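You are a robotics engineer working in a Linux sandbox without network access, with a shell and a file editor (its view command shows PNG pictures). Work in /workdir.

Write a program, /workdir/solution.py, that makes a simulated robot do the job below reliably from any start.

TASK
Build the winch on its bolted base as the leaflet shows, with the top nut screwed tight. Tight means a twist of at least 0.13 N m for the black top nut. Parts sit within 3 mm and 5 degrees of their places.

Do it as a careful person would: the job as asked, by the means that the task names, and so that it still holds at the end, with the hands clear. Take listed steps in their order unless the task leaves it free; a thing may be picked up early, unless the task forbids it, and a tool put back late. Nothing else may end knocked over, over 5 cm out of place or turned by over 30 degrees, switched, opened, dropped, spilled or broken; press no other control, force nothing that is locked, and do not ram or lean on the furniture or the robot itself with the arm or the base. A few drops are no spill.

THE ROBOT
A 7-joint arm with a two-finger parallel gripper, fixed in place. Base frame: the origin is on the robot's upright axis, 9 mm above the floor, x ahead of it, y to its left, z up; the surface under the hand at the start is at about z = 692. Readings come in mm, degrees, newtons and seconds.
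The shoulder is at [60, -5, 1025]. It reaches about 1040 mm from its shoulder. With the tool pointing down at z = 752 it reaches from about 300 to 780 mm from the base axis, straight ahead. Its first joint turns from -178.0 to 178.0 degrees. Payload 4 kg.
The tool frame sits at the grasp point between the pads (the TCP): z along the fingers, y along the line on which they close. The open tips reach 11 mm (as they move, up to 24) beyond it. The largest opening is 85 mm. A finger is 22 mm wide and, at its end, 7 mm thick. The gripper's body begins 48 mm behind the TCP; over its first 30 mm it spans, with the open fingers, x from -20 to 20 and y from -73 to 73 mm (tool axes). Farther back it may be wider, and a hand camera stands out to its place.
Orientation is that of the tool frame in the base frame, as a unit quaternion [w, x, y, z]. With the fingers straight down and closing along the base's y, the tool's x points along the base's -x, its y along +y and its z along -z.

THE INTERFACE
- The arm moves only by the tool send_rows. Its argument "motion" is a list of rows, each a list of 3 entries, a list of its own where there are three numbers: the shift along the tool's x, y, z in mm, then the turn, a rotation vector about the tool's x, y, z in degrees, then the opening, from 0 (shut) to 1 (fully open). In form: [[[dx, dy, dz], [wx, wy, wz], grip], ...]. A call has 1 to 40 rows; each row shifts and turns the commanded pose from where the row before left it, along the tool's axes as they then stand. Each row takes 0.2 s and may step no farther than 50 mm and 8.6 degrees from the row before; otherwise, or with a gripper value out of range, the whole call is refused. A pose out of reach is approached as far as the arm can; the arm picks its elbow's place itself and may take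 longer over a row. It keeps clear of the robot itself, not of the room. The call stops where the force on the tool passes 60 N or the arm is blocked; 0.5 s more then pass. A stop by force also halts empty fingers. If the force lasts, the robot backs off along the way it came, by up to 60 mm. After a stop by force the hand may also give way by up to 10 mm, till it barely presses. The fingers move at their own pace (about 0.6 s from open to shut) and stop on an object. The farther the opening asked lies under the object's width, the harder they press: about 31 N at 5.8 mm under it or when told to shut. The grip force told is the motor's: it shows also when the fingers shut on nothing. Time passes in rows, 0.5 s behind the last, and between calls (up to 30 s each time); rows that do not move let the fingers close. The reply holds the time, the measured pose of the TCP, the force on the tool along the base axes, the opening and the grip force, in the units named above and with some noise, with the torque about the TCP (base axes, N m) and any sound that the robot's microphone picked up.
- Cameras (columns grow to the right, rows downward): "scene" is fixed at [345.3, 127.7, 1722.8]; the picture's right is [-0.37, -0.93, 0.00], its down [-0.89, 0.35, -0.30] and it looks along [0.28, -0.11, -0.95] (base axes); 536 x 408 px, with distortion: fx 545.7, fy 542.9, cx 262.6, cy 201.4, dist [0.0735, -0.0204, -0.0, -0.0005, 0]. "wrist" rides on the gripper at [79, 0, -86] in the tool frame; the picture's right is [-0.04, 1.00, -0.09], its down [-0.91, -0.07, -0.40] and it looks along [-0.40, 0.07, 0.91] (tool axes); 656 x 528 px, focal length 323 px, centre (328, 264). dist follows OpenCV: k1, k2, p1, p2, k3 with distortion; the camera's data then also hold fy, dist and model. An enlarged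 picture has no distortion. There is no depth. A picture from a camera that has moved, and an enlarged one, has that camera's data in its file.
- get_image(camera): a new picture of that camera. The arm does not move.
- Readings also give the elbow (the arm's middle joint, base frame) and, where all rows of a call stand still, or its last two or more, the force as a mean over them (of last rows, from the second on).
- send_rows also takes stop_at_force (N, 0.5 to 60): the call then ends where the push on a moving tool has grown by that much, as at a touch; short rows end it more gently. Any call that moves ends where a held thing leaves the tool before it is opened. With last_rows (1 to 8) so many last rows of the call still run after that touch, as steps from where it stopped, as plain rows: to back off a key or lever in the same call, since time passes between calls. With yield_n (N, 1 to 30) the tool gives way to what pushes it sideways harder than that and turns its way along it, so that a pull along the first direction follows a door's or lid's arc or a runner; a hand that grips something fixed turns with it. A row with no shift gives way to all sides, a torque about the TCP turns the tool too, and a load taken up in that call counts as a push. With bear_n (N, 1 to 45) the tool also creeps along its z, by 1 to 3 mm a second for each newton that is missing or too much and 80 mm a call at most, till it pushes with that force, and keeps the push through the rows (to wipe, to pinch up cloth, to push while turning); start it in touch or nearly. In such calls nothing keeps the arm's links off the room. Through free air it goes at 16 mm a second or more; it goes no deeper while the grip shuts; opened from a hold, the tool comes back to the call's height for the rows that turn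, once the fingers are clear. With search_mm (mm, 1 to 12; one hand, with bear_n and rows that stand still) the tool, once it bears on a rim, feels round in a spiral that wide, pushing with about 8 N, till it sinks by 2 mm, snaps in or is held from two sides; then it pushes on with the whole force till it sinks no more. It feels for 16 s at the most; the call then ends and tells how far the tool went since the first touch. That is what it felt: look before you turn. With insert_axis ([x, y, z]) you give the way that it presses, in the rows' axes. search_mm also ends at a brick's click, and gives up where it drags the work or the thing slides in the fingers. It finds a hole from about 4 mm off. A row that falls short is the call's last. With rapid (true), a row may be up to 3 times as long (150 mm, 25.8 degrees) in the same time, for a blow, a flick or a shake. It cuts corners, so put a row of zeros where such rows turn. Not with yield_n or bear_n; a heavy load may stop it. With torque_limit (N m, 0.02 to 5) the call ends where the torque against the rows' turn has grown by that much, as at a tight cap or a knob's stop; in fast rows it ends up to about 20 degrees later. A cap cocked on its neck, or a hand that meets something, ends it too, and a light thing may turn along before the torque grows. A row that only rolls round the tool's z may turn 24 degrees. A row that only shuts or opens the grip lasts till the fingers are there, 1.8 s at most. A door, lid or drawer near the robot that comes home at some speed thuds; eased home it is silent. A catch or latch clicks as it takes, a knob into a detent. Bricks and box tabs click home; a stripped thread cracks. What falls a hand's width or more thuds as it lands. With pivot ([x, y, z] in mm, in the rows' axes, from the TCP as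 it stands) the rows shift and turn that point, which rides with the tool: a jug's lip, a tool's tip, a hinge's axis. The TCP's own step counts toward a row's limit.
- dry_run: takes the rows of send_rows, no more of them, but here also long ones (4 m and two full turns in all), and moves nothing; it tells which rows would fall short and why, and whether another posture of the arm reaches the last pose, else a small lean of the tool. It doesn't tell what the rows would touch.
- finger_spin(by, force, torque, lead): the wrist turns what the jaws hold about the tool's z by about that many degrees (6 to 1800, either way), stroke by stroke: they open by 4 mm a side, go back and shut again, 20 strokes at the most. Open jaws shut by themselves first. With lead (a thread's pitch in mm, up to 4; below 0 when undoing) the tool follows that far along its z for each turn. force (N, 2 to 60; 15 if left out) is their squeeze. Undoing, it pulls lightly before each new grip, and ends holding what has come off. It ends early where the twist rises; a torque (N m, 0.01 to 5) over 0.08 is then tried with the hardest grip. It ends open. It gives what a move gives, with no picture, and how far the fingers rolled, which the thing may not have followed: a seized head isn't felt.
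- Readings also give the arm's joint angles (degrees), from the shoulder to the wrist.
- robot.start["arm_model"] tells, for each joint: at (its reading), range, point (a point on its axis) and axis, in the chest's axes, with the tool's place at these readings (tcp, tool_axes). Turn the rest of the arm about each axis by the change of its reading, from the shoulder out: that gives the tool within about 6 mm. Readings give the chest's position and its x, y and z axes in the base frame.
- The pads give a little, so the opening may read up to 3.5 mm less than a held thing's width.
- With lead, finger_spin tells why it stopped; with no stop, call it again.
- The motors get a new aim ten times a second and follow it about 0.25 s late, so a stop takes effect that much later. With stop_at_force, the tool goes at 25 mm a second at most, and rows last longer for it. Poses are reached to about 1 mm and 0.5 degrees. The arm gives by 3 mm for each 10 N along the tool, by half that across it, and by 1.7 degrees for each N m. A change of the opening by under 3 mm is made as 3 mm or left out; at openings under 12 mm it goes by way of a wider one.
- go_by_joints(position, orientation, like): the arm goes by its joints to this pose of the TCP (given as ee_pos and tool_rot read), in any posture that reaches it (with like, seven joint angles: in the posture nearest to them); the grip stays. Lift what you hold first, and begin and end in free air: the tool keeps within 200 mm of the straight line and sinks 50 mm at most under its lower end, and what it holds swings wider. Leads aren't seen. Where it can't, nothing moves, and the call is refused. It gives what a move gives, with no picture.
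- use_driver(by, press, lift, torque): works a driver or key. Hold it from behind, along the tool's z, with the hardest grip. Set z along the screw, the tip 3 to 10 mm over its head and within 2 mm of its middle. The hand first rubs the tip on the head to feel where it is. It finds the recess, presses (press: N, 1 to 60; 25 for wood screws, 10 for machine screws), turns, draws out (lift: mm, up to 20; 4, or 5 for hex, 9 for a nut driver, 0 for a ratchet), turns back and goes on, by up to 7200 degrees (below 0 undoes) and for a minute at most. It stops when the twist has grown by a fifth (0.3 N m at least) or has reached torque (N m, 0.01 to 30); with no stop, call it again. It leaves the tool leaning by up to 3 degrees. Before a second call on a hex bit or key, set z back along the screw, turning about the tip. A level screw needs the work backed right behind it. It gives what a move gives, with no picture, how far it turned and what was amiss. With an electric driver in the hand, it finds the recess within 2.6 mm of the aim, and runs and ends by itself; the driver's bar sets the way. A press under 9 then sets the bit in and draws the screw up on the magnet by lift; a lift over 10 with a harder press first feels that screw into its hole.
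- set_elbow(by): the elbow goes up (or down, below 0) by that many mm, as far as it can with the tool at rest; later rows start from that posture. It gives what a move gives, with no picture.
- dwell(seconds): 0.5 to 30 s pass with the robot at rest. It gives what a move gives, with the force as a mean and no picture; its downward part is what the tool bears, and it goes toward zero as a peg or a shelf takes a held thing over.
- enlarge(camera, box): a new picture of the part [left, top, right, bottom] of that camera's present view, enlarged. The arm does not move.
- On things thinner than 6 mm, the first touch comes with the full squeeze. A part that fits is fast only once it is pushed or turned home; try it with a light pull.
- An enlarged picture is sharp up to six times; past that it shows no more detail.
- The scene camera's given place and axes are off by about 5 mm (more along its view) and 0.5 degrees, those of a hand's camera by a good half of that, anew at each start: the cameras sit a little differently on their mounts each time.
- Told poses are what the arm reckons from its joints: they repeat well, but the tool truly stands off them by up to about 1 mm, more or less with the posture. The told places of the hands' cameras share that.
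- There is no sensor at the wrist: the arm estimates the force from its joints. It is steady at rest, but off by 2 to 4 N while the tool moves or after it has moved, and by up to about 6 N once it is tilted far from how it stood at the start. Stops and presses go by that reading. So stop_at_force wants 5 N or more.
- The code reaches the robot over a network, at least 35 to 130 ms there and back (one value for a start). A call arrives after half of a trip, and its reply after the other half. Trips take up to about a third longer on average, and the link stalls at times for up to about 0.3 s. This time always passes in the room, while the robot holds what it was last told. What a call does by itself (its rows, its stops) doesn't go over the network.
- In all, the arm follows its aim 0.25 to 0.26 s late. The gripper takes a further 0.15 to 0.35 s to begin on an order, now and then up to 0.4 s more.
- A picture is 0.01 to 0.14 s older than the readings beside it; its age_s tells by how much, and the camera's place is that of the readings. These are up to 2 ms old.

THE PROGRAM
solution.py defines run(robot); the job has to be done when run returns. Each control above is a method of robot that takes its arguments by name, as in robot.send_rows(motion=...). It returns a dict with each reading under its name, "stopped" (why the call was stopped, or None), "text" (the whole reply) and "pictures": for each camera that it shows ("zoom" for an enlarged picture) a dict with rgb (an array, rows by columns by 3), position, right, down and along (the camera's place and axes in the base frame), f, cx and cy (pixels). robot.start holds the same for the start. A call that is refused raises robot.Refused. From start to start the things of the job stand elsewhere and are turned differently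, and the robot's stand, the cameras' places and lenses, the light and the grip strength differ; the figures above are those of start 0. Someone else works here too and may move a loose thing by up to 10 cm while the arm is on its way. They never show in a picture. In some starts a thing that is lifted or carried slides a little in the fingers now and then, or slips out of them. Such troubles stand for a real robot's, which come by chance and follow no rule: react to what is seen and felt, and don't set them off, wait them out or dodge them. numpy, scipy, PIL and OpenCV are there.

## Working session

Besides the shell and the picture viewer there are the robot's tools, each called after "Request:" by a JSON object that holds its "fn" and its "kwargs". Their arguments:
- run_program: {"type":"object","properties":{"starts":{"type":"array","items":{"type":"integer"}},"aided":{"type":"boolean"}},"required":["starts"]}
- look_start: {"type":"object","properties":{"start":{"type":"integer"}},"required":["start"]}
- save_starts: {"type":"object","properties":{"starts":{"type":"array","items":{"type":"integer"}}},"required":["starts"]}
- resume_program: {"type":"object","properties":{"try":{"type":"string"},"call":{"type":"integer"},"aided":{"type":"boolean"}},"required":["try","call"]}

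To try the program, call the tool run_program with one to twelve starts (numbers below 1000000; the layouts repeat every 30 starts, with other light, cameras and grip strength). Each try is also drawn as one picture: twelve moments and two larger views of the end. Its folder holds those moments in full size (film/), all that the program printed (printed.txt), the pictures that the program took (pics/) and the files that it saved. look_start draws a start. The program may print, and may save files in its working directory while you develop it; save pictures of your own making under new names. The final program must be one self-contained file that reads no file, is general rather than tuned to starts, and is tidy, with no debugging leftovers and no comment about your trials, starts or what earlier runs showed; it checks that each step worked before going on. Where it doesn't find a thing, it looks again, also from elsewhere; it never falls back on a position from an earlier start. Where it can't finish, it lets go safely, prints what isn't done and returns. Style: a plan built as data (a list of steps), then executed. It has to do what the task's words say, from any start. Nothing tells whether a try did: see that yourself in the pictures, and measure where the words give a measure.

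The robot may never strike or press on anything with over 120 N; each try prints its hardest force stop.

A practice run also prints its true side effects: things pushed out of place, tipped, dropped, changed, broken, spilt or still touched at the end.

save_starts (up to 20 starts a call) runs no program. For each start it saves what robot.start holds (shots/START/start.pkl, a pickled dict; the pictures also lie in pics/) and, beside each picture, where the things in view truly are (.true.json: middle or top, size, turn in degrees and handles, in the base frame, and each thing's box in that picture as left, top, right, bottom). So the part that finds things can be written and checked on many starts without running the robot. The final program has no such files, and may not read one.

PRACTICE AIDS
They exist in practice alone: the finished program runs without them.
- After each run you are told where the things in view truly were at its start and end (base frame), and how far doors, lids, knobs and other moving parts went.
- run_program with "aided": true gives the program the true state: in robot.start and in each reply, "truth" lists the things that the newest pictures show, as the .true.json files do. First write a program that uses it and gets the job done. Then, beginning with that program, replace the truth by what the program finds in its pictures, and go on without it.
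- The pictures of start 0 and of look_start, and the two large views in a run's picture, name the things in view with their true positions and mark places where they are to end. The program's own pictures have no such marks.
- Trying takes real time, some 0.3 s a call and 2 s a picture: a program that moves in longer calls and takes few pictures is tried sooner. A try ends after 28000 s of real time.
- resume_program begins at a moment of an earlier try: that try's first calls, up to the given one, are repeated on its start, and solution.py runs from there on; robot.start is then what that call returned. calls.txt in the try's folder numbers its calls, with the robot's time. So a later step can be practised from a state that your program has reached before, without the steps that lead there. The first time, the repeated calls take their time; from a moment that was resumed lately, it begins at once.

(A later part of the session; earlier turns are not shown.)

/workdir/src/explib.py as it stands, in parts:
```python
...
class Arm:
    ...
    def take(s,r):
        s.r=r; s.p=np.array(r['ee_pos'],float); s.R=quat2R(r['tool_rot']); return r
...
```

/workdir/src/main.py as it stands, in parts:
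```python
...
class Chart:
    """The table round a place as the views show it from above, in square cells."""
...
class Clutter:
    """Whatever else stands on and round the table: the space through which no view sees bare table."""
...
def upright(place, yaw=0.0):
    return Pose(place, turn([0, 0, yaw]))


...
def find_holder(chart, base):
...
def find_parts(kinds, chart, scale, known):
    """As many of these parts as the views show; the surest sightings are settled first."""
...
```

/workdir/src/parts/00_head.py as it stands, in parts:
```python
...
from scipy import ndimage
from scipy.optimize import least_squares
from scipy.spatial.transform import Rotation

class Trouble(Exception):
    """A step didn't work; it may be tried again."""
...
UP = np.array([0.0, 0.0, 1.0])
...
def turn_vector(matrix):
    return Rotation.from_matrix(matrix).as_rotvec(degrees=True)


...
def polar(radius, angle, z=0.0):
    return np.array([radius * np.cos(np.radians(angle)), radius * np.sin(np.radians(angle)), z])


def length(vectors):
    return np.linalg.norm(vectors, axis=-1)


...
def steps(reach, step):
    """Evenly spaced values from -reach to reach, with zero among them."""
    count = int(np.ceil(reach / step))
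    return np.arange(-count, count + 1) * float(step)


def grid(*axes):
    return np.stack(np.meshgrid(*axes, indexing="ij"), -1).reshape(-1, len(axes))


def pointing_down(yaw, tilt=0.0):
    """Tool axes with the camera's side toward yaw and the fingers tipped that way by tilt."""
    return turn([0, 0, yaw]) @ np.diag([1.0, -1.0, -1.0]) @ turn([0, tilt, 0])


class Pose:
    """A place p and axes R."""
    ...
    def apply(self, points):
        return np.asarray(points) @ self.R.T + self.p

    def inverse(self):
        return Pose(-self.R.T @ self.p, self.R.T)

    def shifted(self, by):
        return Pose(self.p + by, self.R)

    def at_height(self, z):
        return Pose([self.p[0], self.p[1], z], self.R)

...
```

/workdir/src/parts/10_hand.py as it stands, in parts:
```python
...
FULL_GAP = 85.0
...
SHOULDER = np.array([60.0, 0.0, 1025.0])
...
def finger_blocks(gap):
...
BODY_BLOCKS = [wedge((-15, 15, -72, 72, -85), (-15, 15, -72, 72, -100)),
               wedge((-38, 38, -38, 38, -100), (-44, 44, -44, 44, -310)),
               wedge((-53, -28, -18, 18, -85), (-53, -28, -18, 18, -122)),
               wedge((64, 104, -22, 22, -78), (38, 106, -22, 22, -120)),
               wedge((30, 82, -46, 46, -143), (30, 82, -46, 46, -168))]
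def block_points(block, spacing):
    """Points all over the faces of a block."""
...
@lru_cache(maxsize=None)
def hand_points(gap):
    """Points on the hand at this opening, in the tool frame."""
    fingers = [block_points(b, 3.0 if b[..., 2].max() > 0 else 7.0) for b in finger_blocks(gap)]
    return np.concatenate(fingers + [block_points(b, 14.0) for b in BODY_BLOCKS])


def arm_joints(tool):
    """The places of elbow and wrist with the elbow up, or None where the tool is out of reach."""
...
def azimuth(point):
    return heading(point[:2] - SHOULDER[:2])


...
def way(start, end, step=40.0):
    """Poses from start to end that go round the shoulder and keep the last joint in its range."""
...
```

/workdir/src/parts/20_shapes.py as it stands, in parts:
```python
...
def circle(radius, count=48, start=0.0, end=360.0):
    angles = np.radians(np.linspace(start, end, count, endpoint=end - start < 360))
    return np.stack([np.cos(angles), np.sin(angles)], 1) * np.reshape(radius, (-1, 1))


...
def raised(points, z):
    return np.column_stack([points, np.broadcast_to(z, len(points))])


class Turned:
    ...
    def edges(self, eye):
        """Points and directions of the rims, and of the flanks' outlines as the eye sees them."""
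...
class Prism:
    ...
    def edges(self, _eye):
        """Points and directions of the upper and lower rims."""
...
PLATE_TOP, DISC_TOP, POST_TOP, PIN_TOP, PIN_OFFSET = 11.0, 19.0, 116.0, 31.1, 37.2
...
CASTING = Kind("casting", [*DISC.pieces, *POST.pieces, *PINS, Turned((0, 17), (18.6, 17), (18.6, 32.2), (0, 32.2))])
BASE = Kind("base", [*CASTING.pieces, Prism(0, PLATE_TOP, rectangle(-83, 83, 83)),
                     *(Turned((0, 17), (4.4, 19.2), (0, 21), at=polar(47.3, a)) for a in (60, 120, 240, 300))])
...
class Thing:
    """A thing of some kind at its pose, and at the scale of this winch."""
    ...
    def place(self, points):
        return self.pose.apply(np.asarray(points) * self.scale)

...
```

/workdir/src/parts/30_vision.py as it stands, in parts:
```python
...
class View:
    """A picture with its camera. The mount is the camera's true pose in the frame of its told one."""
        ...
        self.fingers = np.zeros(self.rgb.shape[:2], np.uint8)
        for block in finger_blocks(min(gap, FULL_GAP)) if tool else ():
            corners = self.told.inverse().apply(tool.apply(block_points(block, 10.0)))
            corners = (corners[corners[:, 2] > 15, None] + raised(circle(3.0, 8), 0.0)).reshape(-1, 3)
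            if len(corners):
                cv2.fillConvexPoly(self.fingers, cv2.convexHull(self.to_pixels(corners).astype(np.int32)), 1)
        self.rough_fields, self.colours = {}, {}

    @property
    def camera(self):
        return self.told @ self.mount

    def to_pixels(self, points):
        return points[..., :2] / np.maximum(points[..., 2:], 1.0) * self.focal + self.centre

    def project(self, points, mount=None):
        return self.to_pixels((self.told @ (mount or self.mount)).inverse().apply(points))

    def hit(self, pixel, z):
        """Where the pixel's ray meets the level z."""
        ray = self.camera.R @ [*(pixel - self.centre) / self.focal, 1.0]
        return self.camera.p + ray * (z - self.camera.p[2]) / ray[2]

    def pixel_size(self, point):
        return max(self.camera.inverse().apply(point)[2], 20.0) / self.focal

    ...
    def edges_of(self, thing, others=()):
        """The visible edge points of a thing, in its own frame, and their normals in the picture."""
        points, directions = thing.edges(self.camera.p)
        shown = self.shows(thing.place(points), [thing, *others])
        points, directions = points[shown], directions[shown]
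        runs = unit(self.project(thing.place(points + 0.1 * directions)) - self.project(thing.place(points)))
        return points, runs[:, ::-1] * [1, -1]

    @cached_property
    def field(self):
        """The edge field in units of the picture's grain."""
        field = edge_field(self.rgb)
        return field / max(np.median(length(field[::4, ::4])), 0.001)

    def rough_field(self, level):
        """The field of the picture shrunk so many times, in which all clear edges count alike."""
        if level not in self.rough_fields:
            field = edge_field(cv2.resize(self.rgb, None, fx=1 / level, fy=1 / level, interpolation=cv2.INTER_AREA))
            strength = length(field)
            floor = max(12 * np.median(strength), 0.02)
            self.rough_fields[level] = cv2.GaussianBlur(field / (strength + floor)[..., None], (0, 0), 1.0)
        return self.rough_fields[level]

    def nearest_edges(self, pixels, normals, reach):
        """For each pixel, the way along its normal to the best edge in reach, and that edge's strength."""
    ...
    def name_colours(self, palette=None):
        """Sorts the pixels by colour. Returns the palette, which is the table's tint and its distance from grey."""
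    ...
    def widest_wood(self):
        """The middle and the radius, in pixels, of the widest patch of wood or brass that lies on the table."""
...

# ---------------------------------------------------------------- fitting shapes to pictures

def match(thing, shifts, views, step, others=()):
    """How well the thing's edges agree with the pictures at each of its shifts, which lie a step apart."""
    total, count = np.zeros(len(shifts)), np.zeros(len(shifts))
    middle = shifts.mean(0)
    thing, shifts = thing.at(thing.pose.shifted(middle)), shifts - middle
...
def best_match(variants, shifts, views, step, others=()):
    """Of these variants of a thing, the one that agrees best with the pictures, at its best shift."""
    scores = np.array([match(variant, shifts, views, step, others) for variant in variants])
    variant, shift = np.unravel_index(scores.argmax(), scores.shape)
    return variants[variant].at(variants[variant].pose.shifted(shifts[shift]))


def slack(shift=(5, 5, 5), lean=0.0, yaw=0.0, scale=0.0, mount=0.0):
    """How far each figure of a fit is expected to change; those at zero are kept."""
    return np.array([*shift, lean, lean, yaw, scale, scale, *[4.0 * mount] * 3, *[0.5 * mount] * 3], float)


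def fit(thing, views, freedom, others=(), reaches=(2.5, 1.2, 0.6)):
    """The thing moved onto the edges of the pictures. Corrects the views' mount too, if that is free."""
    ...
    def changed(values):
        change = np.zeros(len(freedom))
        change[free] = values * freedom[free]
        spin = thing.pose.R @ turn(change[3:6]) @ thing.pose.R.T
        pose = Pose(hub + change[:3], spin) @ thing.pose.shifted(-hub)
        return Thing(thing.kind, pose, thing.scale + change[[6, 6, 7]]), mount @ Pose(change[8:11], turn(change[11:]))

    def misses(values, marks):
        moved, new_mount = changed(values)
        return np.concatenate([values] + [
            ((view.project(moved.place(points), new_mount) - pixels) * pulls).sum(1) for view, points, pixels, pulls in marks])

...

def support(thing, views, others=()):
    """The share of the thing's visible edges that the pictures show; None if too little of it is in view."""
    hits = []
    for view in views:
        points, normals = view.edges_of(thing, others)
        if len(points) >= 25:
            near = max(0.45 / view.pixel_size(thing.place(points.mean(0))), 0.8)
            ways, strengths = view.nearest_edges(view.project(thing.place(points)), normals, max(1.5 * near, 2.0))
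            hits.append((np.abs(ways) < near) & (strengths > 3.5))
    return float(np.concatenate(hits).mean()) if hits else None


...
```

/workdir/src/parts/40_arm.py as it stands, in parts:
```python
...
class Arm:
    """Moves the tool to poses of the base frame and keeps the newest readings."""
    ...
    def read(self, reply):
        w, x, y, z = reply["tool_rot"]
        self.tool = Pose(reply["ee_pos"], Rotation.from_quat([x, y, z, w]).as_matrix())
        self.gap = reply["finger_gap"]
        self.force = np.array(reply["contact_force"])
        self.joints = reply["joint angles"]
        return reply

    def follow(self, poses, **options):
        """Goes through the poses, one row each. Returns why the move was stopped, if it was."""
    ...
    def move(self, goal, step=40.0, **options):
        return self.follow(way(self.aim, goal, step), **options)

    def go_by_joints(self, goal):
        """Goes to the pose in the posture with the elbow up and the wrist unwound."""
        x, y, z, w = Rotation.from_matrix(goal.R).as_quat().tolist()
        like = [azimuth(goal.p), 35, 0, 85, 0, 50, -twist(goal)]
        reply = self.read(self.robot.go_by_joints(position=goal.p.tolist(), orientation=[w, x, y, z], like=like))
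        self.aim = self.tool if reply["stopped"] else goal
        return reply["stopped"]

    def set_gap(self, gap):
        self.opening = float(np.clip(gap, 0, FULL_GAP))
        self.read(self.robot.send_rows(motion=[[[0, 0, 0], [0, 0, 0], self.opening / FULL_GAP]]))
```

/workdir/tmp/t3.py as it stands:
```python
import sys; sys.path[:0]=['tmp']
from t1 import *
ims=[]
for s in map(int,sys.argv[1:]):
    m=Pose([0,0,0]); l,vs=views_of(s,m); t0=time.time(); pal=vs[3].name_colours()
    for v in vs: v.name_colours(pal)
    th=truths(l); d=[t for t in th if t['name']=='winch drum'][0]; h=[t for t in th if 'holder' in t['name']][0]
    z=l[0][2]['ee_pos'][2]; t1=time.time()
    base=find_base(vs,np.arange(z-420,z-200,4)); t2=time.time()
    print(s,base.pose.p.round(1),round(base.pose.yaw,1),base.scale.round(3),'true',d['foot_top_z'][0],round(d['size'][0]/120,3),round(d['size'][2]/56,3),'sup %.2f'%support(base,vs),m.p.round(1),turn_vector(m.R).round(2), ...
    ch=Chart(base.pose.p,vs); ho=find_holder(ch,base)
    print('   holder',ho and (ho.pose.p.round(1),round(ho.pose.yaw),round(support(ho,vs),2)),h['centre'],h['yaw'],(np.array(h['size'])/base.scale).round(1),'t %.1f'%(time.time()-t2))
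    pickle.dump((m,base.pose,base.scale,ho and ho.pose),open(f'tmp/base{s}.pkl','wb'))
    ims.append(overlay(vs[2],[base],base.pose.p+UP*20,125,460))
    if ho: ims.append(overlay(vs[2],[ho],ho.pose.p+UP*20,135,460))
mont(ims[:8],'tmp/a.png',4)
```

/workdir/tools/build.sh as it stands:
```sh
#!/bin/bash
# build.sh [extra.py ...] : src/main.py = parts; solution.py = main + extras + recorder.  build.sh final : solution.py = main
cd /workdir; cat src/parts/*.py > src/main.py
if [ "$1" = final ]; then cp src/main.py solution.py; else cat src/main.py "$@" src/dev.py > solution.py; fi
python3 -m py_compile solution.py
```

View /workdir/tmp/a.png

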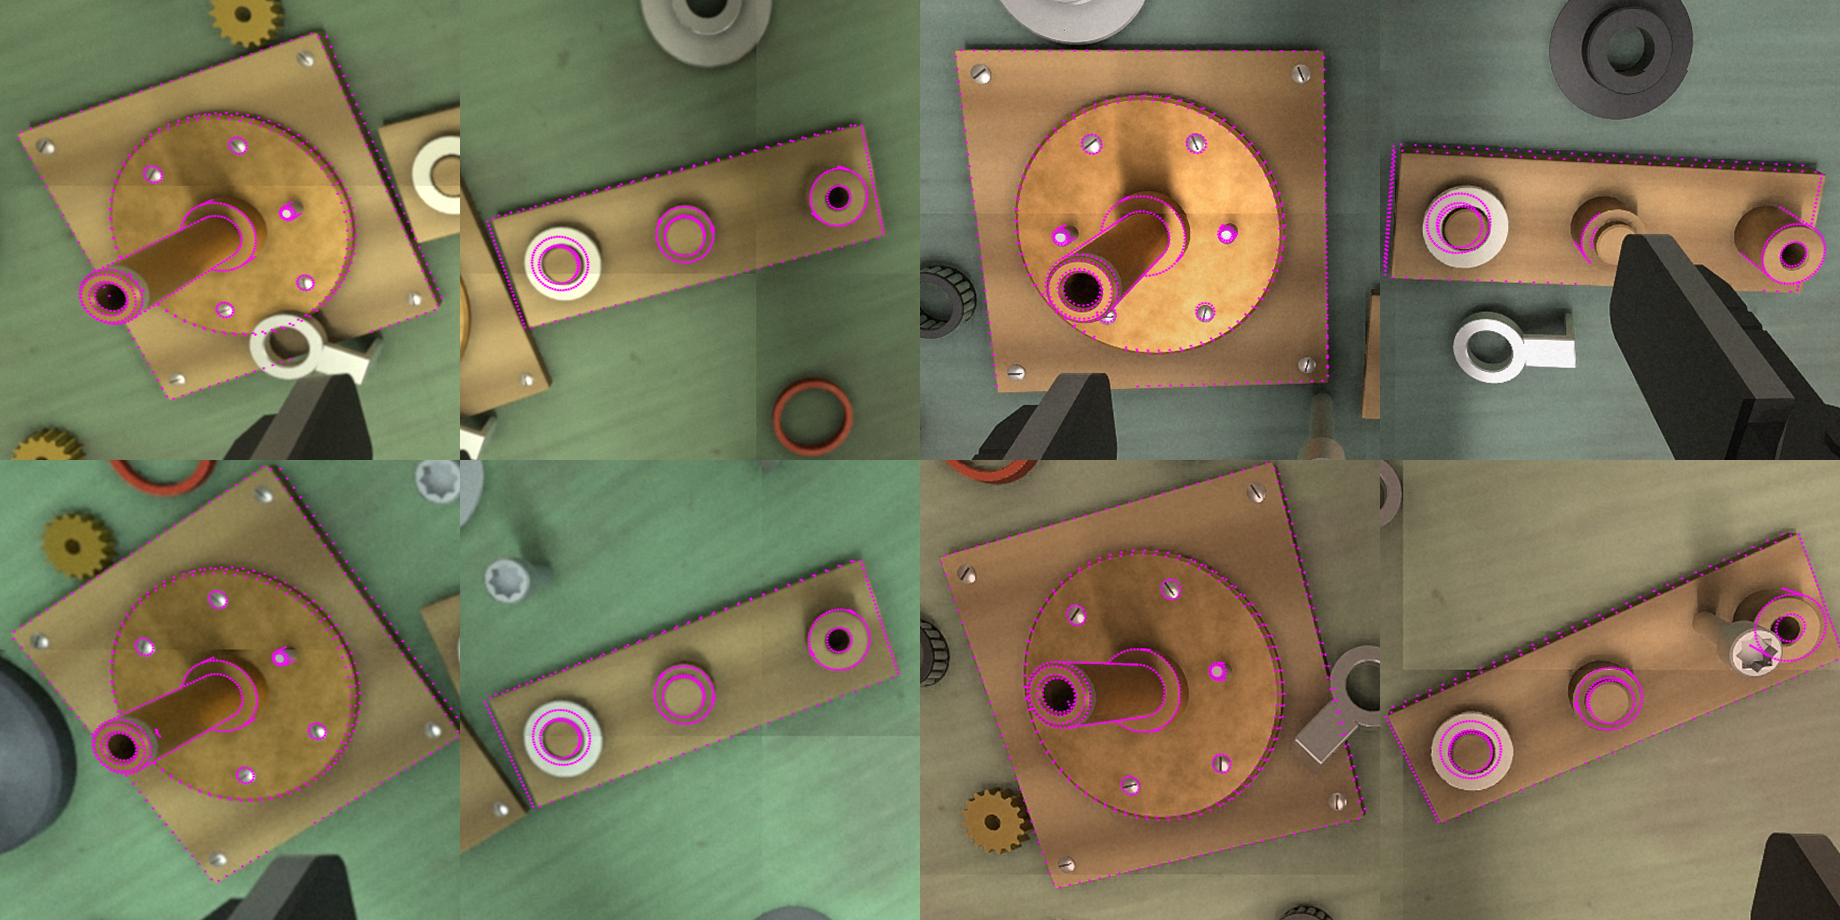

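```bash
cd /workdir && python3 - <<'EOF'
p='src/parts/30_vision.py'; s=open(p).read()
a=s.index('    def misses(values, marks):'); b=s.index('def support(')
s=s[:a]+'''    values, nudges = np.zeros(free.sum()), np.eye(free.sum())
    for reach in np.repeat(reaches, 2):
        states = [changed(values + nudge) for nudge in (0, *nudges * 0.01)]
        rows = [np.zeros((0, len(values) + 2))]
        for view in views:
            points, normals = view.edges_of(states[0][0], others)
            if len(points) >= 10:
                pixels, *nudged = (view.project(moved.place(points), new_mount) for moved, new_mount in states)
                span = max(reach / view.pixel_size(thing.place(points.mean(0))), 2.0)
                ways, strengths = view.nearest_edges(pixels, normals, span)
                slopes = ((np.array(nudged) - pixels) * normals).sum(-1).T / 0.01
                trust = np.minimum(strengths / 10, 1) * min(1.0, INDEPENDENT_POINTS / len(points))
                rows.append(np.column_stack([slopes * 4 / span, ways * 4 / span, trust]))
        slopes, (ways, trust) = np.vstack(rows)[:, :-2], np.vstack(rows)[:, -2:].T
        step = np.zeros(len(values))
        for tolerance in (4, 2, 1, 1, 1):
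            weighted = slopes.T * trust / (1 + ((ways - slopes @ step) / tolerance) ** 2)
            step = np.linalg.solve(weighted @ slopes + nudges, weighted @ ways - values)
        values += step
    moved, new_mount = changed(values)
    mount.p, mount.R = new_mount.p, new_mount.R
    return moved


'''+s[b:]
s=s.replace('''# ---------------------------------------------------------------- fitting shapes to pictures

''','''# ---------------------------------------------------------------- fitting shapes to pictures

INDEPENDENT_POINTS = 25  # the errors of one picture's edge points go together; they count as so many


''')
open(p,'w').write(s)
p='src/parts/00_head.py'; s=open(p).read()
s=s.replace("from scipy.optimize import least_squares\n","")
open(p,'w').write(s)
p='src/parts/20_shapes.py'; s=open(p).read()
s=s.replace('''    @property
    def outline(self):
        return self.place(self.edges(self.place([1000, 0, 0]))[0])
''','''    @cached_property
    def outline(self):
        return self.place(self.edges(self.place([1000, 0, 0]))[0])

    @cached_property
    def bounds(self):
        return self.outline.min(0), self.outline.max(0)
''')
open(p,'w').write(s)
p='src/parts/10_hand.py'; s=open(p).read()
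s=s.replace('''def hand_points(gap):
    """Points on the hand at this opening, in the tool frame."""
    fingers = [block_points(b, 3.0 if b[..., 2].max() > 0 else 7.0) for b in finger_blocks(gap)]
    return np.concatenate(fingers + [block_points(b, 14.0) for b in BODY_BLOCKS])
''','''def hand_points(gap, spacing=3.0):
    """Points on the hand at this opening, in the tool frame; they lie closest on the finger tips."""
    fingers = [block_points(b, spacing * (1 if b[..., 2].max() > 0 else 2.3)) for b in finger_blocks(gap)]
    return np.concatenate(fingers + [block_points(b, 10 + spacing) for b in BODY_BLOCKS])
''')
open(p,'w').write(s)
p='src/parts/40_arm.py'; s=open(p).read()
s=s.replace('''        self.joints = reply["joint angles"]
''','''        self.elbow = np.array(reply["elbow"])
''')
s=s.replace('''    def go_by_joints(self, goal):''','''    def rest(self):
        self.follow([self.aim, self.aim])

    def settle(self, goal):
        """Goes to the pose and takes out what the arm misses it by. Returns the correction."""
        self.move(goal, 10)
        for _ in range(3):
            self.rest()
            if length(goal.p - self.tool.p) < 0.3:
                break
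            self.follow([self.aim.shifted(0.8 * (goal.p - self.tool.p).clip(-2, 2))])
        return self.aim.p - goal.p

    def raise_elbow(self):
        joints = arm_joints(self.tool)
        if joints and joints[0][2] - self.elbow[2] > 15:
            self.read(self.robot.set_elbow(by=float(joints[0][2] - self.elbow[2])))
            self.aim = self.tool

    def go_by_joints(self, goal):''')
open(p,'w').write(s)
EOF
cat > src/parts/50_bench.py <<'EOF'


# ---------------------------------------------------------------- the workplace

# Where the hand looks from at the height of its start: (radius, azimuth against the base's, tilt).
SURVEY = [(530, 0, 18), (530, -28, 18), (350, -38, 16), (350, 38, 16), (530, 28, 18)]
OTHER_SURVEY = [(590, -14, 25), (450, -42, 20), (340, 0, 8), (450, 42, 20), (590, 14, 25)]
# Where the hand looks at the post's top from: (twist, tilt, the tool's place along its x and y, height).
CALIBRATION = [(0, 15, -20, 60, 140), (0, 15, -20, -60, 110), (-80, 20, -30, 40, 90), (-80, 0, 0, 0, 35),
               (0, -18, 40, 0, 70), (0, 0, 0, 0, 35), (80, 0, 0, 0, 35), (80, 20, -30, -40, 90), (0, 25, -8, 0, 35)]
TABLE_BELOW_START = (200.0, 430.0)
ROOM = 18.0  # what the hand keeps clear of everything on its ways


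class Bench:
    """What is known of the workplace, with the looks that tell it and the ways through it."""

    def __init__(self, robot, kinds):
        self.robot, self.arm = robot, Arm(robot)
        self.mount = Pose([0, 0, 0])
        self.lens = View(robot.start["pictures"]["wrist"], self.mount)
        self.bracket = self.arm.tool.inverse() @ self.lens.told
        self.ceiling = self.arm.tool.p[2]
        self.base = self.holder = self.chart = self.clutter = self.palette = None
        self.wanted, self.loose, self.fitted = list(kinds), [], []
        self.held = None  # the part in the hand, with its pose in the tool frame

    def things(self, but=()):
        return [thing for thing in (self.base, self.holder, *self.loose, *self.fitted) if thing and thing not in but]

    def distance(self, points, but=(), far=ROOM):
        """How far each point is from whatever stands on the table, as far as that matters."""
        distance = np.minimum(self.clutter.distance(points), far)
        for thing in self.things(but):
            near = ((points > thing.bounds[0] - far) & (points < thing.bounds[1] + far)).all(1)
            if near.any():
                distance[near] = np.minimum(distance[near], thing.distance(points[near]))
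        return distance

    def is_clear(self, poses):
        points = hand_points(round(self.arm.opening), 9.0)
        if self.held:
            points = np.vstack([points, self.held.outline[::3]])
        return all(self.distance(pose.apply(points)).min() >= ROOM for pose in poses)

    def route(self, start, goal):
        """The poses straight up, across where that is first clear, and straight down; None if there is no way."""
        levels = self.base.pose.p[2] + np.arange(80, 400, 35)
        ends = [np.unique(np.maximum(levels, pose.p[2])) for pose in (start, goal)]
        for first, last in sorted(product(*ends), key=sum):
            up, over = start.at_height(first), goal.at_height(last)
            poses = way(start, up, 20) + way(up, over) + way(over, goal, 20)
            if all(map(arm_joints, poses[1:])) and self.is_clear([up, over, *way(up, over, 15)]):
                return way(start, up, 20) + [up] + way(up, over) + [over] + way(over, goal, 20)
        return None

    def travel(self, goal):
        poses = self.route(self.arm.aim, goal)
        stopped = self.arm.follow(poses) if poses else "there is no clear way"
        if stopped:
            raise Trouble(f"the hand didn't arrive: {stopped}")

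    def view(self, picture):
        return View(picture, self.mount, self.arm.tool, self.arm.gap)

    def wide_look(self):
        view = self.view(self.robot.get_image(camera="wrist")["pictures"]["wrist"])
        view.name_colours(self.palette)
        return view

    def enlarged(self, corner, size):
        return self.robot.enlarge(camera="wrist", box=[int(n) for n in (*corner, *corner + size)])["pictures"]["zoom"]

    def sharp_look(self):
        """The whole view at twice the size, joined from four pictures whose exposures are evened out."""
        half = self.lens.size // 2
        pictures = [self.enlarged(half * corner, half) for corner in ((0, 0), (1, 0), (0, 1), (1, 1))]

        def joined(a, b, axis):
            gain = np.median((a.take(-1, axis) + 1.0) / (b.take(0, axis) + 1.0))
            return np.concatenate([a, b * np.float32(gain)], axis)

        a, b, c, d = (picture["rgb"] for picture in pictures)
        view = self.view({**pictures[0], "rgb": joined(joined(a, b, 1), joined(c, d, 1), 0)})
        self.palette = view.name_colours(self.palette)
        return view

    def close_look(self, points, border=8.0):
        """An enlarged picture of these points."""
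        points = (self.arm.tool @ self.bracket @ self.mount).inverse().apply(points)
        low, high = (self.lens.to_pixels(points + [side, side, 0]) for side in (-border, border))
        size = np.rint(self.lens.size * np.clip(((high.max(0) - low.min(0)) / self.lens.size).max(), 1 / 6, 0.9))
        corner = np.rint(np.clip((low.min(0) + high.max(0) - size) / 2, 0, self.lens.size - size))
        return self.view(self.enlarged(corner, size))

    def station(self, radius, direction, tilt):
        return Pose(polar(radius, direction, self.ceiling) + SHOULDER * [1, 1, 0], pointing_down(direction, tilt))

    def look_from(self, stations, direction):
        views = []
        for radius, aside, tilt in stations:
            station = self.station(radius, direction + aside, tilt)
            if self.base is None:
                self.arm.move(station)
            elif self.route(self.arm.aim, station):
                self.travel(station)
            self.arm.rest()
            views.append(self.sharp_look())
        return views

    def find_base(self):
        """Looks for the base where the scene camera shows it, then to either side of that."""
        levels = self.ceiling - np.arange(*TABLE_BELOW_START, 4)
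        scene = View(self.robot.start["pictures"]["scene"], Pose([0, 0, 0]))
        scene.name_colours()
        patch, middle = (azimuth(scene.hit(pixel, levels.mean())) for pixel in (scene.widest_wood()[0], scene.centre))
        self.arm.set_gap(FULL_GAP)
        for direction in (patch, middle, middle - 25, middle + 25):
            self.arm.move(self.arm.aim.at_height(self.ceiling + 50))
            self.arm.go_by_joints(self.station(400, direction, 0).shifted(UP * 50))
            self.palette = None
            views = self.look_from(SURVEY, direction)
            base = find_base(views, levels)
            if (support(base, views) or 0) > 0.4:
                self.base, self.chart = base, Chart(base.pose.p, views)
                self.clutter = Clutter(self.chart, [base])
                return views
            self.mount.p, self.mount.R = np.zeros(3), np.eye(3)
        raise Trouble("the winch's base isn't in sight")

    def calibrate(self):
        """Measures the base and the camera's mount together, from all round the post."""
        top, views = self.base.place(raised(circle(12, 8), POST_TOP)), []
        for aside, tilt, *place in CALIBRATION:
            yaw = azimuth(top.mean(0)) + aside
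            pose = Pose(upright(top.mean(0), yaw).apply(place), pointing_down(yaw, tilt))
            if self.is_clear([pose.shifted(UP * 10)]) and self.route(self.arm.aim, pose):
                self.travel(pose)
                self.arm.rest()
                views.append(self.close_look(top))
                if tilt:
                    views.append(self.close_look(self.base.place(raised(circle(62, 12), DISC_TOP)), 4))
        casting = Thing(CASTING, self.base.pose, self.base.scale)
        casting = best_match([casting], grid(steps(3, 1.5), steps(3, 1.5), steps(9, 1.5)), views, 3)
        casting = fit(casting, views, slack(yaw=3, scale=0.03, mount=1), reaches=(5, 3, 1.5, 0.7, 0.4))
        if (support(casting, views) or 0) < 0.5:
            raise Trouble("the post can't be measured")
        self.base = Thing(BASE, casting.pose, casting.scale)

    def take_stock(self, views):
        """Finds the holder, the parts still wanted and all else in these views."""
        self.chart = Chart(self.base.pose.p, views)
        self.holder, self.loose = find_holder(self.chart, self.base), []
        self.loose = find_parts(self.wanted, self.chart, self.base.scale, self.things())
        self.clutter = Clutter(self.chart, self.things())
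EOF
cat > tmp/run_cal.py <<'EOF'


def run(robot):
    b=Bench(robot,[]); views=b.find_base(); dbg('rough',b.base.pose.p,b.base.pose.yaw,b.base.scale,b.mount.p,turn_vector(b.mount.R))
    b.calibrate(); dbg('fine',b.base.pose.p,b.base.pose.yaw,b.base.scale,b.mount.p,turn_vector(b.mount.R))
    globals()['SUMMARY']=(b.base.pose.p.round(1),b.base.scale.round(3))
EOF
tools/build.sh tmp/run_cal.py; python3 tmp/t3.py 2 7 11 5 | grep -v holder; grep -n "set_elbow" -A3 runs/011_start0/solution.py | head; grep -v '^ *$' runs/011_start0/printed.txt | cut -c1-260 | head -20
```

```text
import 0.2114124298095703
2 [608.  132.4 742. ] -86.2 [0.968 0.968 1.034] true 748.0 0.958 1.036 sup 0.80 [ 0.5 -2.4  0.2] [-0.15 -0.57 -0.03] t 0.5 4.8
7 [564.7  42.6 749.9] -88.9 [1.039 1.039 1.102] true 745.0 1.033 1.107 sup 0.79 [2.9 1.7 7.2] [-0.11  0.07  0.09] t 0.5 7.8
11 [611.8 125.  791.3] -87.1 [1.113 1.113 1.166] true 790.0 1.108 1.179 sup 0.74 [ 2.  -0.8  1.6] [-0.17  0.23  0.11] t 0.4 7.6
5 [636.8  13.6 665.9] -90.9 [1.017 1.017 0.932] true 666.0 1.008 0.946 sup 0.74 [ 0.5  1.2 -0.1] [ 0.18 -0.01 -0.15] t 0.4 6.1
93:    print(a.r['joint angles']); a.take(robot.set_elbow(by=200)); a.show('elbow'); print(a.r['joint angles'])
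94:    try: a.take(robot.set_elbow(by=200)); a.show('elbow'); print(a.r['joint angles'])
95-    except robot.Refused as e: print('refused',e)
96-    for b in ([0,0,328,264],[328,264,656,528],[-30,-30,100,100],[300,200,320,220],[100.5,100.5,200.5,150.5]):
97-        try:
[23.1, 48.6, 45.7, 87.9, -38.3, 60.1, -35.1]
elbow [586.6 -22.7 829.5] err [ 0.3 -0.2  0.3] [-0.2 -0.   0.2] t 573.1 F [0.5, -0.7, -1.5] M [0.12, 0.17, 0.08] gap 53.8 0.1  {'out of reach, approached as far as the arm can': 'row 1'}
[5.5, 42.5, 13.7, 87.1, -11.6, 51.9, -55.7]
elbow [586.2 -22.7 829.2] err [-0.1 -0.2  0. ] [-0.2 -0.   0.1] t 574.0 F [0.5, -0.6, -1.5] M [0.1, 0.15, 0.09] gap 53.8 0.1  {'out of reach, approached as far as the arm can': 'row 1'}
[5.6, 42.5, 13.7, 87.1, -11.7, 52.0, -55.7]
[0, 0, 328, 264] 645.7 656.0 528.0 (528, 656, 3)
[328, 264, 656, 528] 645.7 0.0 0.0 (528, 656, 3)
refused -30 is not a number from 0 to 656
[300, 200, 320, 220] 5165.7 616.0 1128.0 (528, 656, 3)
[100.5, 100.5, 200.5, 150.5] 2117.9 1492.4 1172.6 (528, 656, 3)
spin 0.4 [586.  -22.3 829.3] err [0. 0. 0.] [0. 0. 0.] t 587.6 F [0.5, -0.5, -1.9] M [0.22, 0.1, 0.06] gap 55.0 0.1 the twist at the wrist rose to the torque asked for {'fingers rolled': 2.0, 'strokes': 2}
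[('feeder arm', [584.0, -35.0, 788.0], -101.0, 0, [775.0, 801.0]), ('black top nut', [586.0, -22.0, 808.0], 72.0, 0, [802.0, 814.0])]
spin 0.5 [585.9 -21.7 829.6] err [0. 0. 0.] [0. 0. 0.] t 600.3 F [0.4, -1.6, 0.0] M [0.44, 0.11, -0.01] gap 55.0 0.1 the twist at the wrist rose to the torque asked for {'fingers rolled': 8.0, 'strokes': 2}
[('feeder arm', [584.0, -35.0, 788.0], -101.0, 0, [775.0, 801.0]), ('black top nut', [586.0, -22.0, 808.0], 71.0, 0, [802.0, 814.0])]
spin 0.7 [586.  -21.5 829.7] err [0. 0. 0.] [0. 0. 0.] t 612.9 F [1.7, -1.5, -1.0] M [0.4, 0.23, 0.11] gap 54.1 0.0 the twist at the wrist rose to the torque asked for {'fingers rolled': 7.0, 'strokes': 2}
[('feeder arm', [584.0, -35.0, 788.0], -101.0, 0, [775.0, 801.0]), ('black top nut', [586.0, -22.0, 808.0], 73.0, 0, [802.0, 814.0])]
spin 1.0 [586.1 -21.4 829.6] err [0. 0. 0.] [0. 0. 0.] t 620.0 F [1.0, 0.0, -1.7] M [0.12, 0.19, 0.07] gap 55.0 0.0  {'fingers rolled': 40.0, 'strokes': 1}
[('feeder arm', [584.0, -35.0, 788.0], -101.0, 0, [775.0, 801.0]), ('black top nut', [586.0, -22.0, 808.0], 70.0, 0, [802.0, 814.0])]
spin 1.5 [586.9 -22.2 829.9] err [0. 0. 0.] [0. 0. 0.] t 626.8 F [0.8, -0.3, -1.1] M [0.16, 0.04, 0.03] gap 55.0 0.0  {'fingers rolled': 40.0, 'strokes': 1}
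[('feeder arm', [584.0, -35.0, 788.0], -101.0, 0, [775.0, 801.0]), ('black top nut', [586.0, -22.0, 808.0], 70.0, 0, [802.0, 814.0])]
```

Request:
{"fn": "run_program", "kwargs": {"starts": [0,1,2,3,4,5,6,7,8,9,10,11], "aided": true}}

```text
start 0: the program ran to its end; ended at 60 s after 52 calls; force stops 0; side effects: none; picture: runs/013_start0/film.png
truly, at the start (base frame, mm): brass gear middle [678.0, -92.0, 697.0], turned -173.0 degrees; brass gear middle [524.0, 159.0, 697.0], turned -1.0 degrees; white thrust washer middle [554.0, -142.0, 712.0], turned -91.0 degrees; roller bearing middle [726.0, -67.0, 699.0], turned 82.0 degrees; roller bearing middle [561.0, 388.0, 699.0], turned 167.0 degrees; blue spacer middle [765.0, 294.0, 696.0], turned -45.0 degrees; winch drum middle [689.0, 142.0, 720.0], turned 3.0 degrees; black lower jaw middle [536.0, 312.0, 699.0], turned 111.0 degrees; red stripper ring middle [384.0, -223.0, 696.0], turned 85.0 degrees; silver upper jaw middle [643.0, -289.0, 697.0], turned 12.0 degrees; feeder arm middle [506.0, -19.0, 705.0], turned -142.0 degrees; winch spindle middle [360.0, -159.0, 730.0], turned -106.0 degrees; black top nut middle [466.0, 241.0, 698.0], turned -80.0 degrees; wooden parts holder middle [534.0, -218.0, 711.0], turned -105.0 degrees
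truly, at the end (base frame, mm): brass gear middle [678.0, -92.0, 697.0], turned -173.0 degrees; brass gear middle [524.0, 159.0, 697.0], turned -1.0 degrees; white thrust washer middle [554.0, -142.0, 712.0], turned -91.0 degrees; roller bearing middle [726.0, -67.0, 699.0], turned 82.0 degrees; roller bearing middle [561.0, 388.0, 699.0], turned 167.0 degrees; blue spacer middle [765.0, 294.0, 696.0], turned -45.0 degrees; winch drum middle [689.0, 142.0, 720.0], turned 3.0 degrees; black lower jaw middle [536.0, 312.0, 699.0], turned 111.0 degrees; red stripper ring middle [384.0, -223.0, 696.0], turned 85.0 degrees; silver upper jaw middle [643.0, -289.0, 697.0], turned 12.0 degrees; feeder arm middle [506.0, -19.0, 705.0], turned -142.0 degrees; winch spindle middle [360.0, -159.0, 730.0], turned -106.0 degrees; black top nut middle [466.0, 241.0, 698.0], turned -80.0 degrees; wooden parts holder middle [534.0, -218.0, 711.0], turned -105.0 degrees; winch leaflet middle [881.0, -90.0, 823.0], turned -99.0 degrees
                                                                                                                                                                                                                                                                                                                                                                                                                                                                                                                                                                                                                                                                                                                                                                                                                                                                                                                                                                                                                                                                                                                                                                                                                                                                                                                                                                                                                   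                                                                                                                                                                                                                                                                                                                                                                                                                                                                                                                                                                                                                                                                                                                                                                                                                                                                                                                                                                                                                                                                                                
real 61 s, cpu 9 s (array([585.5, -22.3, 691.8]), array([1.004, 1.004, 1.002]))

start 1: the program ran to its end; ended at 66 s after 62 calls; force stops 0; side effects: none; picture: runs/013_start1/film.png
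truly, at the start (base frame, mm): brass gear middle [188.0, -331.0, 705.0], turned -159.0 degrees; brass gear middle [357.0, -634.0, 705.0], turned 81.0 degrees; white thrust washer middle [-154.0, -364.0, 720.0], turned 170.0 degrees; roller bearing middle [68.0, -340.0, 707.0], turned 92.0 degrees; roller bearing middle [-183.0, -553.0, 707.0], turned 111.0 degrees; blue spacer middle [-100.0, -500.0, 704.0], turned 8.0 degrees; winch drum middle [146.0, -528.0, 727.0], turned 157.0 degrees; black lower jaw middle [-321.0, -536.0, 706.0], turned -1.0 degrees; red stripper ring middle [289.0, -367.0, 704.0], turned -24.0 degrees; silver upper jaw middle [330.0, -498.0, 705.0], turned 87.0 degrees; feeder arm middle [-112.0, -647.0, 704.0], turned 73.0 degrees; winch spindle middle [-166.0, -596.0, 737.0], turned -73.0 degrees; black top nut middle [275.0, -567.0, 706.0], turned -160.0 degrees; bottle cap middle [466.0, -324.0, 877.0], turned -29.0 degrees; vinegar bottle middle [466.0, -324.0, 791.0], turned -29.0 degrees
truly, at the end (base frame, mm): brass gear middle [188.0, -331.0, 705.0], turned -159.0 degrees; brass gear middle [357.0, -634.0, 705.0], turned 81.0 degrees; white thrust washer middle [-154.0, -364.0, 720.0], turned 170.0 degrees; roller bearing middle [68.0, -340.0, 707.0], turned 92.0 degrees; roller bearing middle [-183.0, -553.0, 707.0], turned 111.0 degrees; blue spacer middle [-100.0, -500.0, 704.0], turned 8.0 degrees; winch drum middle [146.0, -528.0, 727.0], turned 157.0 degrees; black lower jaw middle [-321.0, -536.0, 706.0], turned -1.0 degrees; red stripper ring middle [289.0, -367.0, 704.0], turned -24.0 degrees; silver upper jaw middle [330.0, -498.0, 705.0], turned 87.0 degrees; feeder arm middle [-112.0, -647.0, 704.0], turned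 73.0 degrees; winch spindle middle [-166.0, -596.0, 737.0], turned -73.0 degrees; black top nut middle [275.0, -567.0, 706.0], turned -160.0 degrees; winch leaflet middle [-14.0, -773.0, 814.0], turned 176.0 degrees; wooden parts holder middle [-220.0, -345.0, 719.0], turned 164.0 degrees
                                                                                                                                                                                                                                                                                                                                                                                                                                                                                                                                                                                                                                                                                                                                                                                                                                                                                                                                                                                                                                                                                                                                                                                                                                                                                                                                                                                                                                                                                                                                                                                                                                                                                                                                                                                                                                                                                                                                                                                                                                                                                                                                                                                             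                                                                                                                                                                                                                                                                                                      
real 68 s, cpu 11 s (array([-3.000e-01, -5.056e+02,  6.991e+02]), array([0.879, 0.879, 0.978]))

start 2: the program ran to its end; ended at 72 s after 62 calls; force stops 0; side effects: none; picture: runs/013_start2/film.png
truly, at the start (base frame, mm): brass gear middle [440.0, 399.0, 753.0], turned -67.0 degrees; brass gear middle [469.0, 201.0, 753.0], turned 110.0 degrees; white thrust washer middle [543.0, -50.0, 769.0], turned 109.0 degrees; roller bearing middle [553.0, 245.0, 755.0], turned -17.0 degrees; roller bearing middle [431.0, 322.0, 755.0], turned -9.0 degrees; blue spacer middle [433.0, 254.0, 752.0], turned 158.0 degrees; winch drum middle [669.0, 415.0, 777.0], turned 179.0 degrees; black lower jaw middle [718.0, 269.0, 755.0], turned 156.0 degrees; red stripper ring middle [723.0, 121.0, 752.0], turned 9.0 degrees; silver upper jaw middle [727.0, -15.0, 753.0], turned 178.0 degrees; feeder arm middle [734.0, 145.0, 752.0], turned -120.0 degrees; winch spindle middle [692.0, -53.0, 788.0], turned 99.0 degrees; black top nut middle [338.0, 38.0, 754.0], turned 65.0 degrees; wooden parts holder middle [582.0, -115.0, 768.0], turned -59.0 degrees
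truly, at the end (base frame, mm): brass gear middle [440.0, 399.0, 753.0], turned -67.0 degrees; brass gear middle [469.0, 201.0, 753.0], turned 110.0 degrees; white thrust washer middle [543.0, -50.0, 769.0], turned 109.0 degrees; roller bearing middle [553.0, 245.0, 755.0], turned -17.0 degrees; roller bearing middle [431.0, 322.0, 755.0], turned -9.0 degrees; blue spacer middle [433.0, 254.0, 752.0], turned 158.0 degrees; winch drum middle [669.0, 415.0, 777.0], turned 179.0 degrees; black lower jaw middle [718.0, 269.0, 755.0], turned 156.0 degrees; red stripper ring middle [723.0, 121.0, 752.0], turned 9.0 degrees; silver upper jaw middle [727.0, -15.0, 753.0], turned 178.0 degrees; feeder arm middle [734.0, 145.0, 752.0], turned -120.0 degrees; winch spindle middle [692.0, -53.0, 788.0], turned 99.0 degrees; black top nut middle [338.0, 38.0, 754.0], turned 65.0 degrees; winch leaflet middle [884.0, 151.0, 873.0], turned -86.0 degrees; wooden parts holder middle [582.0, -115.0, 768.0], turned -59.0 degrees
                                                                                                                                                                                                                                                                                                                                                                                                                                                                                                                                                                                                                                                                                                                                                                                                                                                                                                                                                                                                                                                                                                                                                                                                                                                                                                                                                                                                                          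                                                                                                                                                                                                                                                                                                                                                                                                                                                                                                                                                                                                                                                                                                                                                                                                                                                                                                                                                                                                                                                                                        
real 73 s, cpu 10 s (array([606.3, 131.8, 747. ]), array([0.965, 0.965, 1.041]))

start 3: the program ran to its end; ended at 68 s after 62 calls; force stops 0; side effects: none; picture: runs/013_start3/film.png
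truly, at the start (base frame, mm): brass gear middle [487.0, 166.0, 852.0], turned -122.0 degrees; brass gear middle [379.0, 56.0, 852.0], turned 27.0 degrees; white thrust washer middle [456.0, -159.0, 868.0], turned -114.0 degrees; roller bearing middle [623.0, -270.0, 854.0], turned 19.0 degrees; roller bearing middle [555.0, 110.0, 854.0], turned 85.0 degrees; blue spacer middle [432.0, 409.0, 851.0], turned -14.0 degrees; winch drum middle [728.0, 181.0, 876.0], turned -21.0 degrees; black lower jaw middle [534.0, -271.0, 853.0], turned -106.0 degrees; red stripper ring middle [721.0, 349.0, 851.0], turned -126.0 degrees; silver upper jaw middle [715.0, -14.0, 852.0], turned -27.0 degrees; feeder arm middle [366.0, -176.0, 851.0], turned -95.0 degrees; winch spindle middle [439.0, -88.0, 887.0], turned -131.0 degrees; black top nut middle [383.0, -38.0, 853.0], turned 165.0 degrees; wooden parts holder middle [431.0, -245.0, 867.0], turned -106.0 degrees
truly, at the end (base frame, mm): brass gear middle [487.0, 166.0, 852.0], turned -122.0 degrees; brass gear middle [379.0, 56.0, 852.0], turned 27.0 degrees; white thrust washer middle [456.0, -159.0, 868.0], turned -114.0 degrees; roller bearing middle [623.0, -270.0, 854.0], turned 19.0 degrees; roller bearing middle [555.0, 110.0, 854.0], turned 85.0 degrees; blue spacer middle [432.0, 409.0, 851.0], turned -14.0 degrees; winch drum middle [728.0, 181.0, 876.0], turned -21.0 degrees; black lower jaw middle [534.0, -271.0, 853.0], turned -106.0 degrees; red stripper ring middle [721.0, 349.0, 851.0], turned -126.0 degrees; silver upper jaw middle [715.0, -14.0, 852.0], turned -27.0 degrees; feeder arm middle [366.0, -176.0, 851.0], turned -95.0 degrees; winch spindle middle [439.0, -88.0, 887.0], turned -131.0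 degrees; black top nut middle [383.0, -38.0, 853.0], turned 165.0 degrees; wooden parts holder middle [431.0, -245.0, 867.0], turned -106.0 degrees; winch leaflet middle [881.0, -109.0, 990.0], turned -102.0 degrees
                                                                                                                                                                                                                                                                                                                                                                                                                                                                                                                                                                                                                                                                                                                                                                                                                                                                                                                                                                                                                                                                                                                                                                                                                                                                                                                                                                                                                                                                                                                                                                                                                                                                                                                                                                                                                                                                                                                                                                                                                                                                                                                                                                                                                                                                       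                                                                                                                                                                                                                                           
real 71 s, cpu 10 s (array([568.4, -20.6, 846.2]), array([1.145, 1.145, 1.054]))

start 4: the program ran to its end; ended at 69 s after 62 calls; force stops 0; side effects: none; picture: runs/013_start4/film.png
truly, at the start (base frame, mm): brass gear middle [415.0, 138.0, 706.0], turned 80.0 degrees; brass gear middle [469.0, 13.0, 706.0], turned -78.0 degrees; white thrust washer middle [595.0, -7.0, 721.0], turned 115.0 degrees; roller bearing middle [843.0, 7.0, 708.0], turned -58.0 degrees; roller bearing middle [357.0, 298.0, 708.0], turned -6.0 degrees; blue spacer middle [421.0, 291.0, 705.0], turned 137.0 degrees; winch drum middle [667.0, 322.0, 728.0], turned -63.0 degrees; black lower jaw middle [705.0, -65.0, 707.0], turned -82.0 degrees; red stripper ring middle [734.0, -137.0, 705.0], turned 42.0 degrees; silver upper jaw middle [584.0, 409.0, 706.0], turned 95.0 degrees; feeder arm middle [494.0, -149.0, 705.0], turned -156.0 degrees; winch spindle middle [628.0, -230.0, 738.0], turned -123.0 degrees; black top nut middle [483.0, 192.0, 707.0], turned -79.0 degrees
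truly, at the end (base frame, mm): brass gear middle [415.0, 138.0, 706.0], turned 80.0 degrees; brass gear middle [469.0, 13.0, 706.0], turned -78.0 degrees; white thrust washer middle [595.0, -7.0, 721.0], turned 115.0 degrees; roller bearing middle [843.0, 7.0, 708.0], turned -58.0 degrees; roller bearing middle [357.0, 298.0, 708.0], turned -6.0 degrees; blue spacer middle [421.0, 291.0, 705.0], turned 137.0 degrees; winch drum middle [667.0, 322.0, 728.0], turned -63.0 degrees; black lower jaw middle [705.0, -65.0, 707.0], turned -82.0 degrees; red stripper ring middle [734.0, -137.0, 705.0], turned 42.0 degrees; silver upper jaw middle [584.0, 409.0, 706.0], turned 95.0 degrees; feeder arm middle [494.0, -149.0, 705.0], turned -156.0 degrees; winch spindle middle [628.0, -230.0, 738.0], turned -123.0 degrees; black top nut middle [483.0, 192.0, 707.0], turned -79.0 degrees; wooden parts holder middle [612.0, -81.0, 720.0], turned -77.0 degrees; winch leaflet middle [863.0, 254.0, 823.0], turned -78.0 degrees; bottle cap middle [927.0, -166.0, 888.0], turned -150.0 degrees
                                                                                                                                                                                                                                                                                                                                                                                                                                                                                                                                                                                                                                                                                                                                                                                                                                                                                                                                                                                                                                                                                                                                                                                                                                                                                                                                                        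                                                                                                                                                                                                                                                                                                                                                                                                                                                                                                                                                                                                                                                                                                                                                                                                                                                                                                                                                                                                                                                                                                                                                          
real 69 s, cpu 10 s (array([602.3, 134. , 700.2]), array([0.964, 0.964, 0.961]))

start 5: the program ran to its end; ended at 68 s after 62 calls; force stops 0; side effects: none; picture: runs/013_start5/film.png
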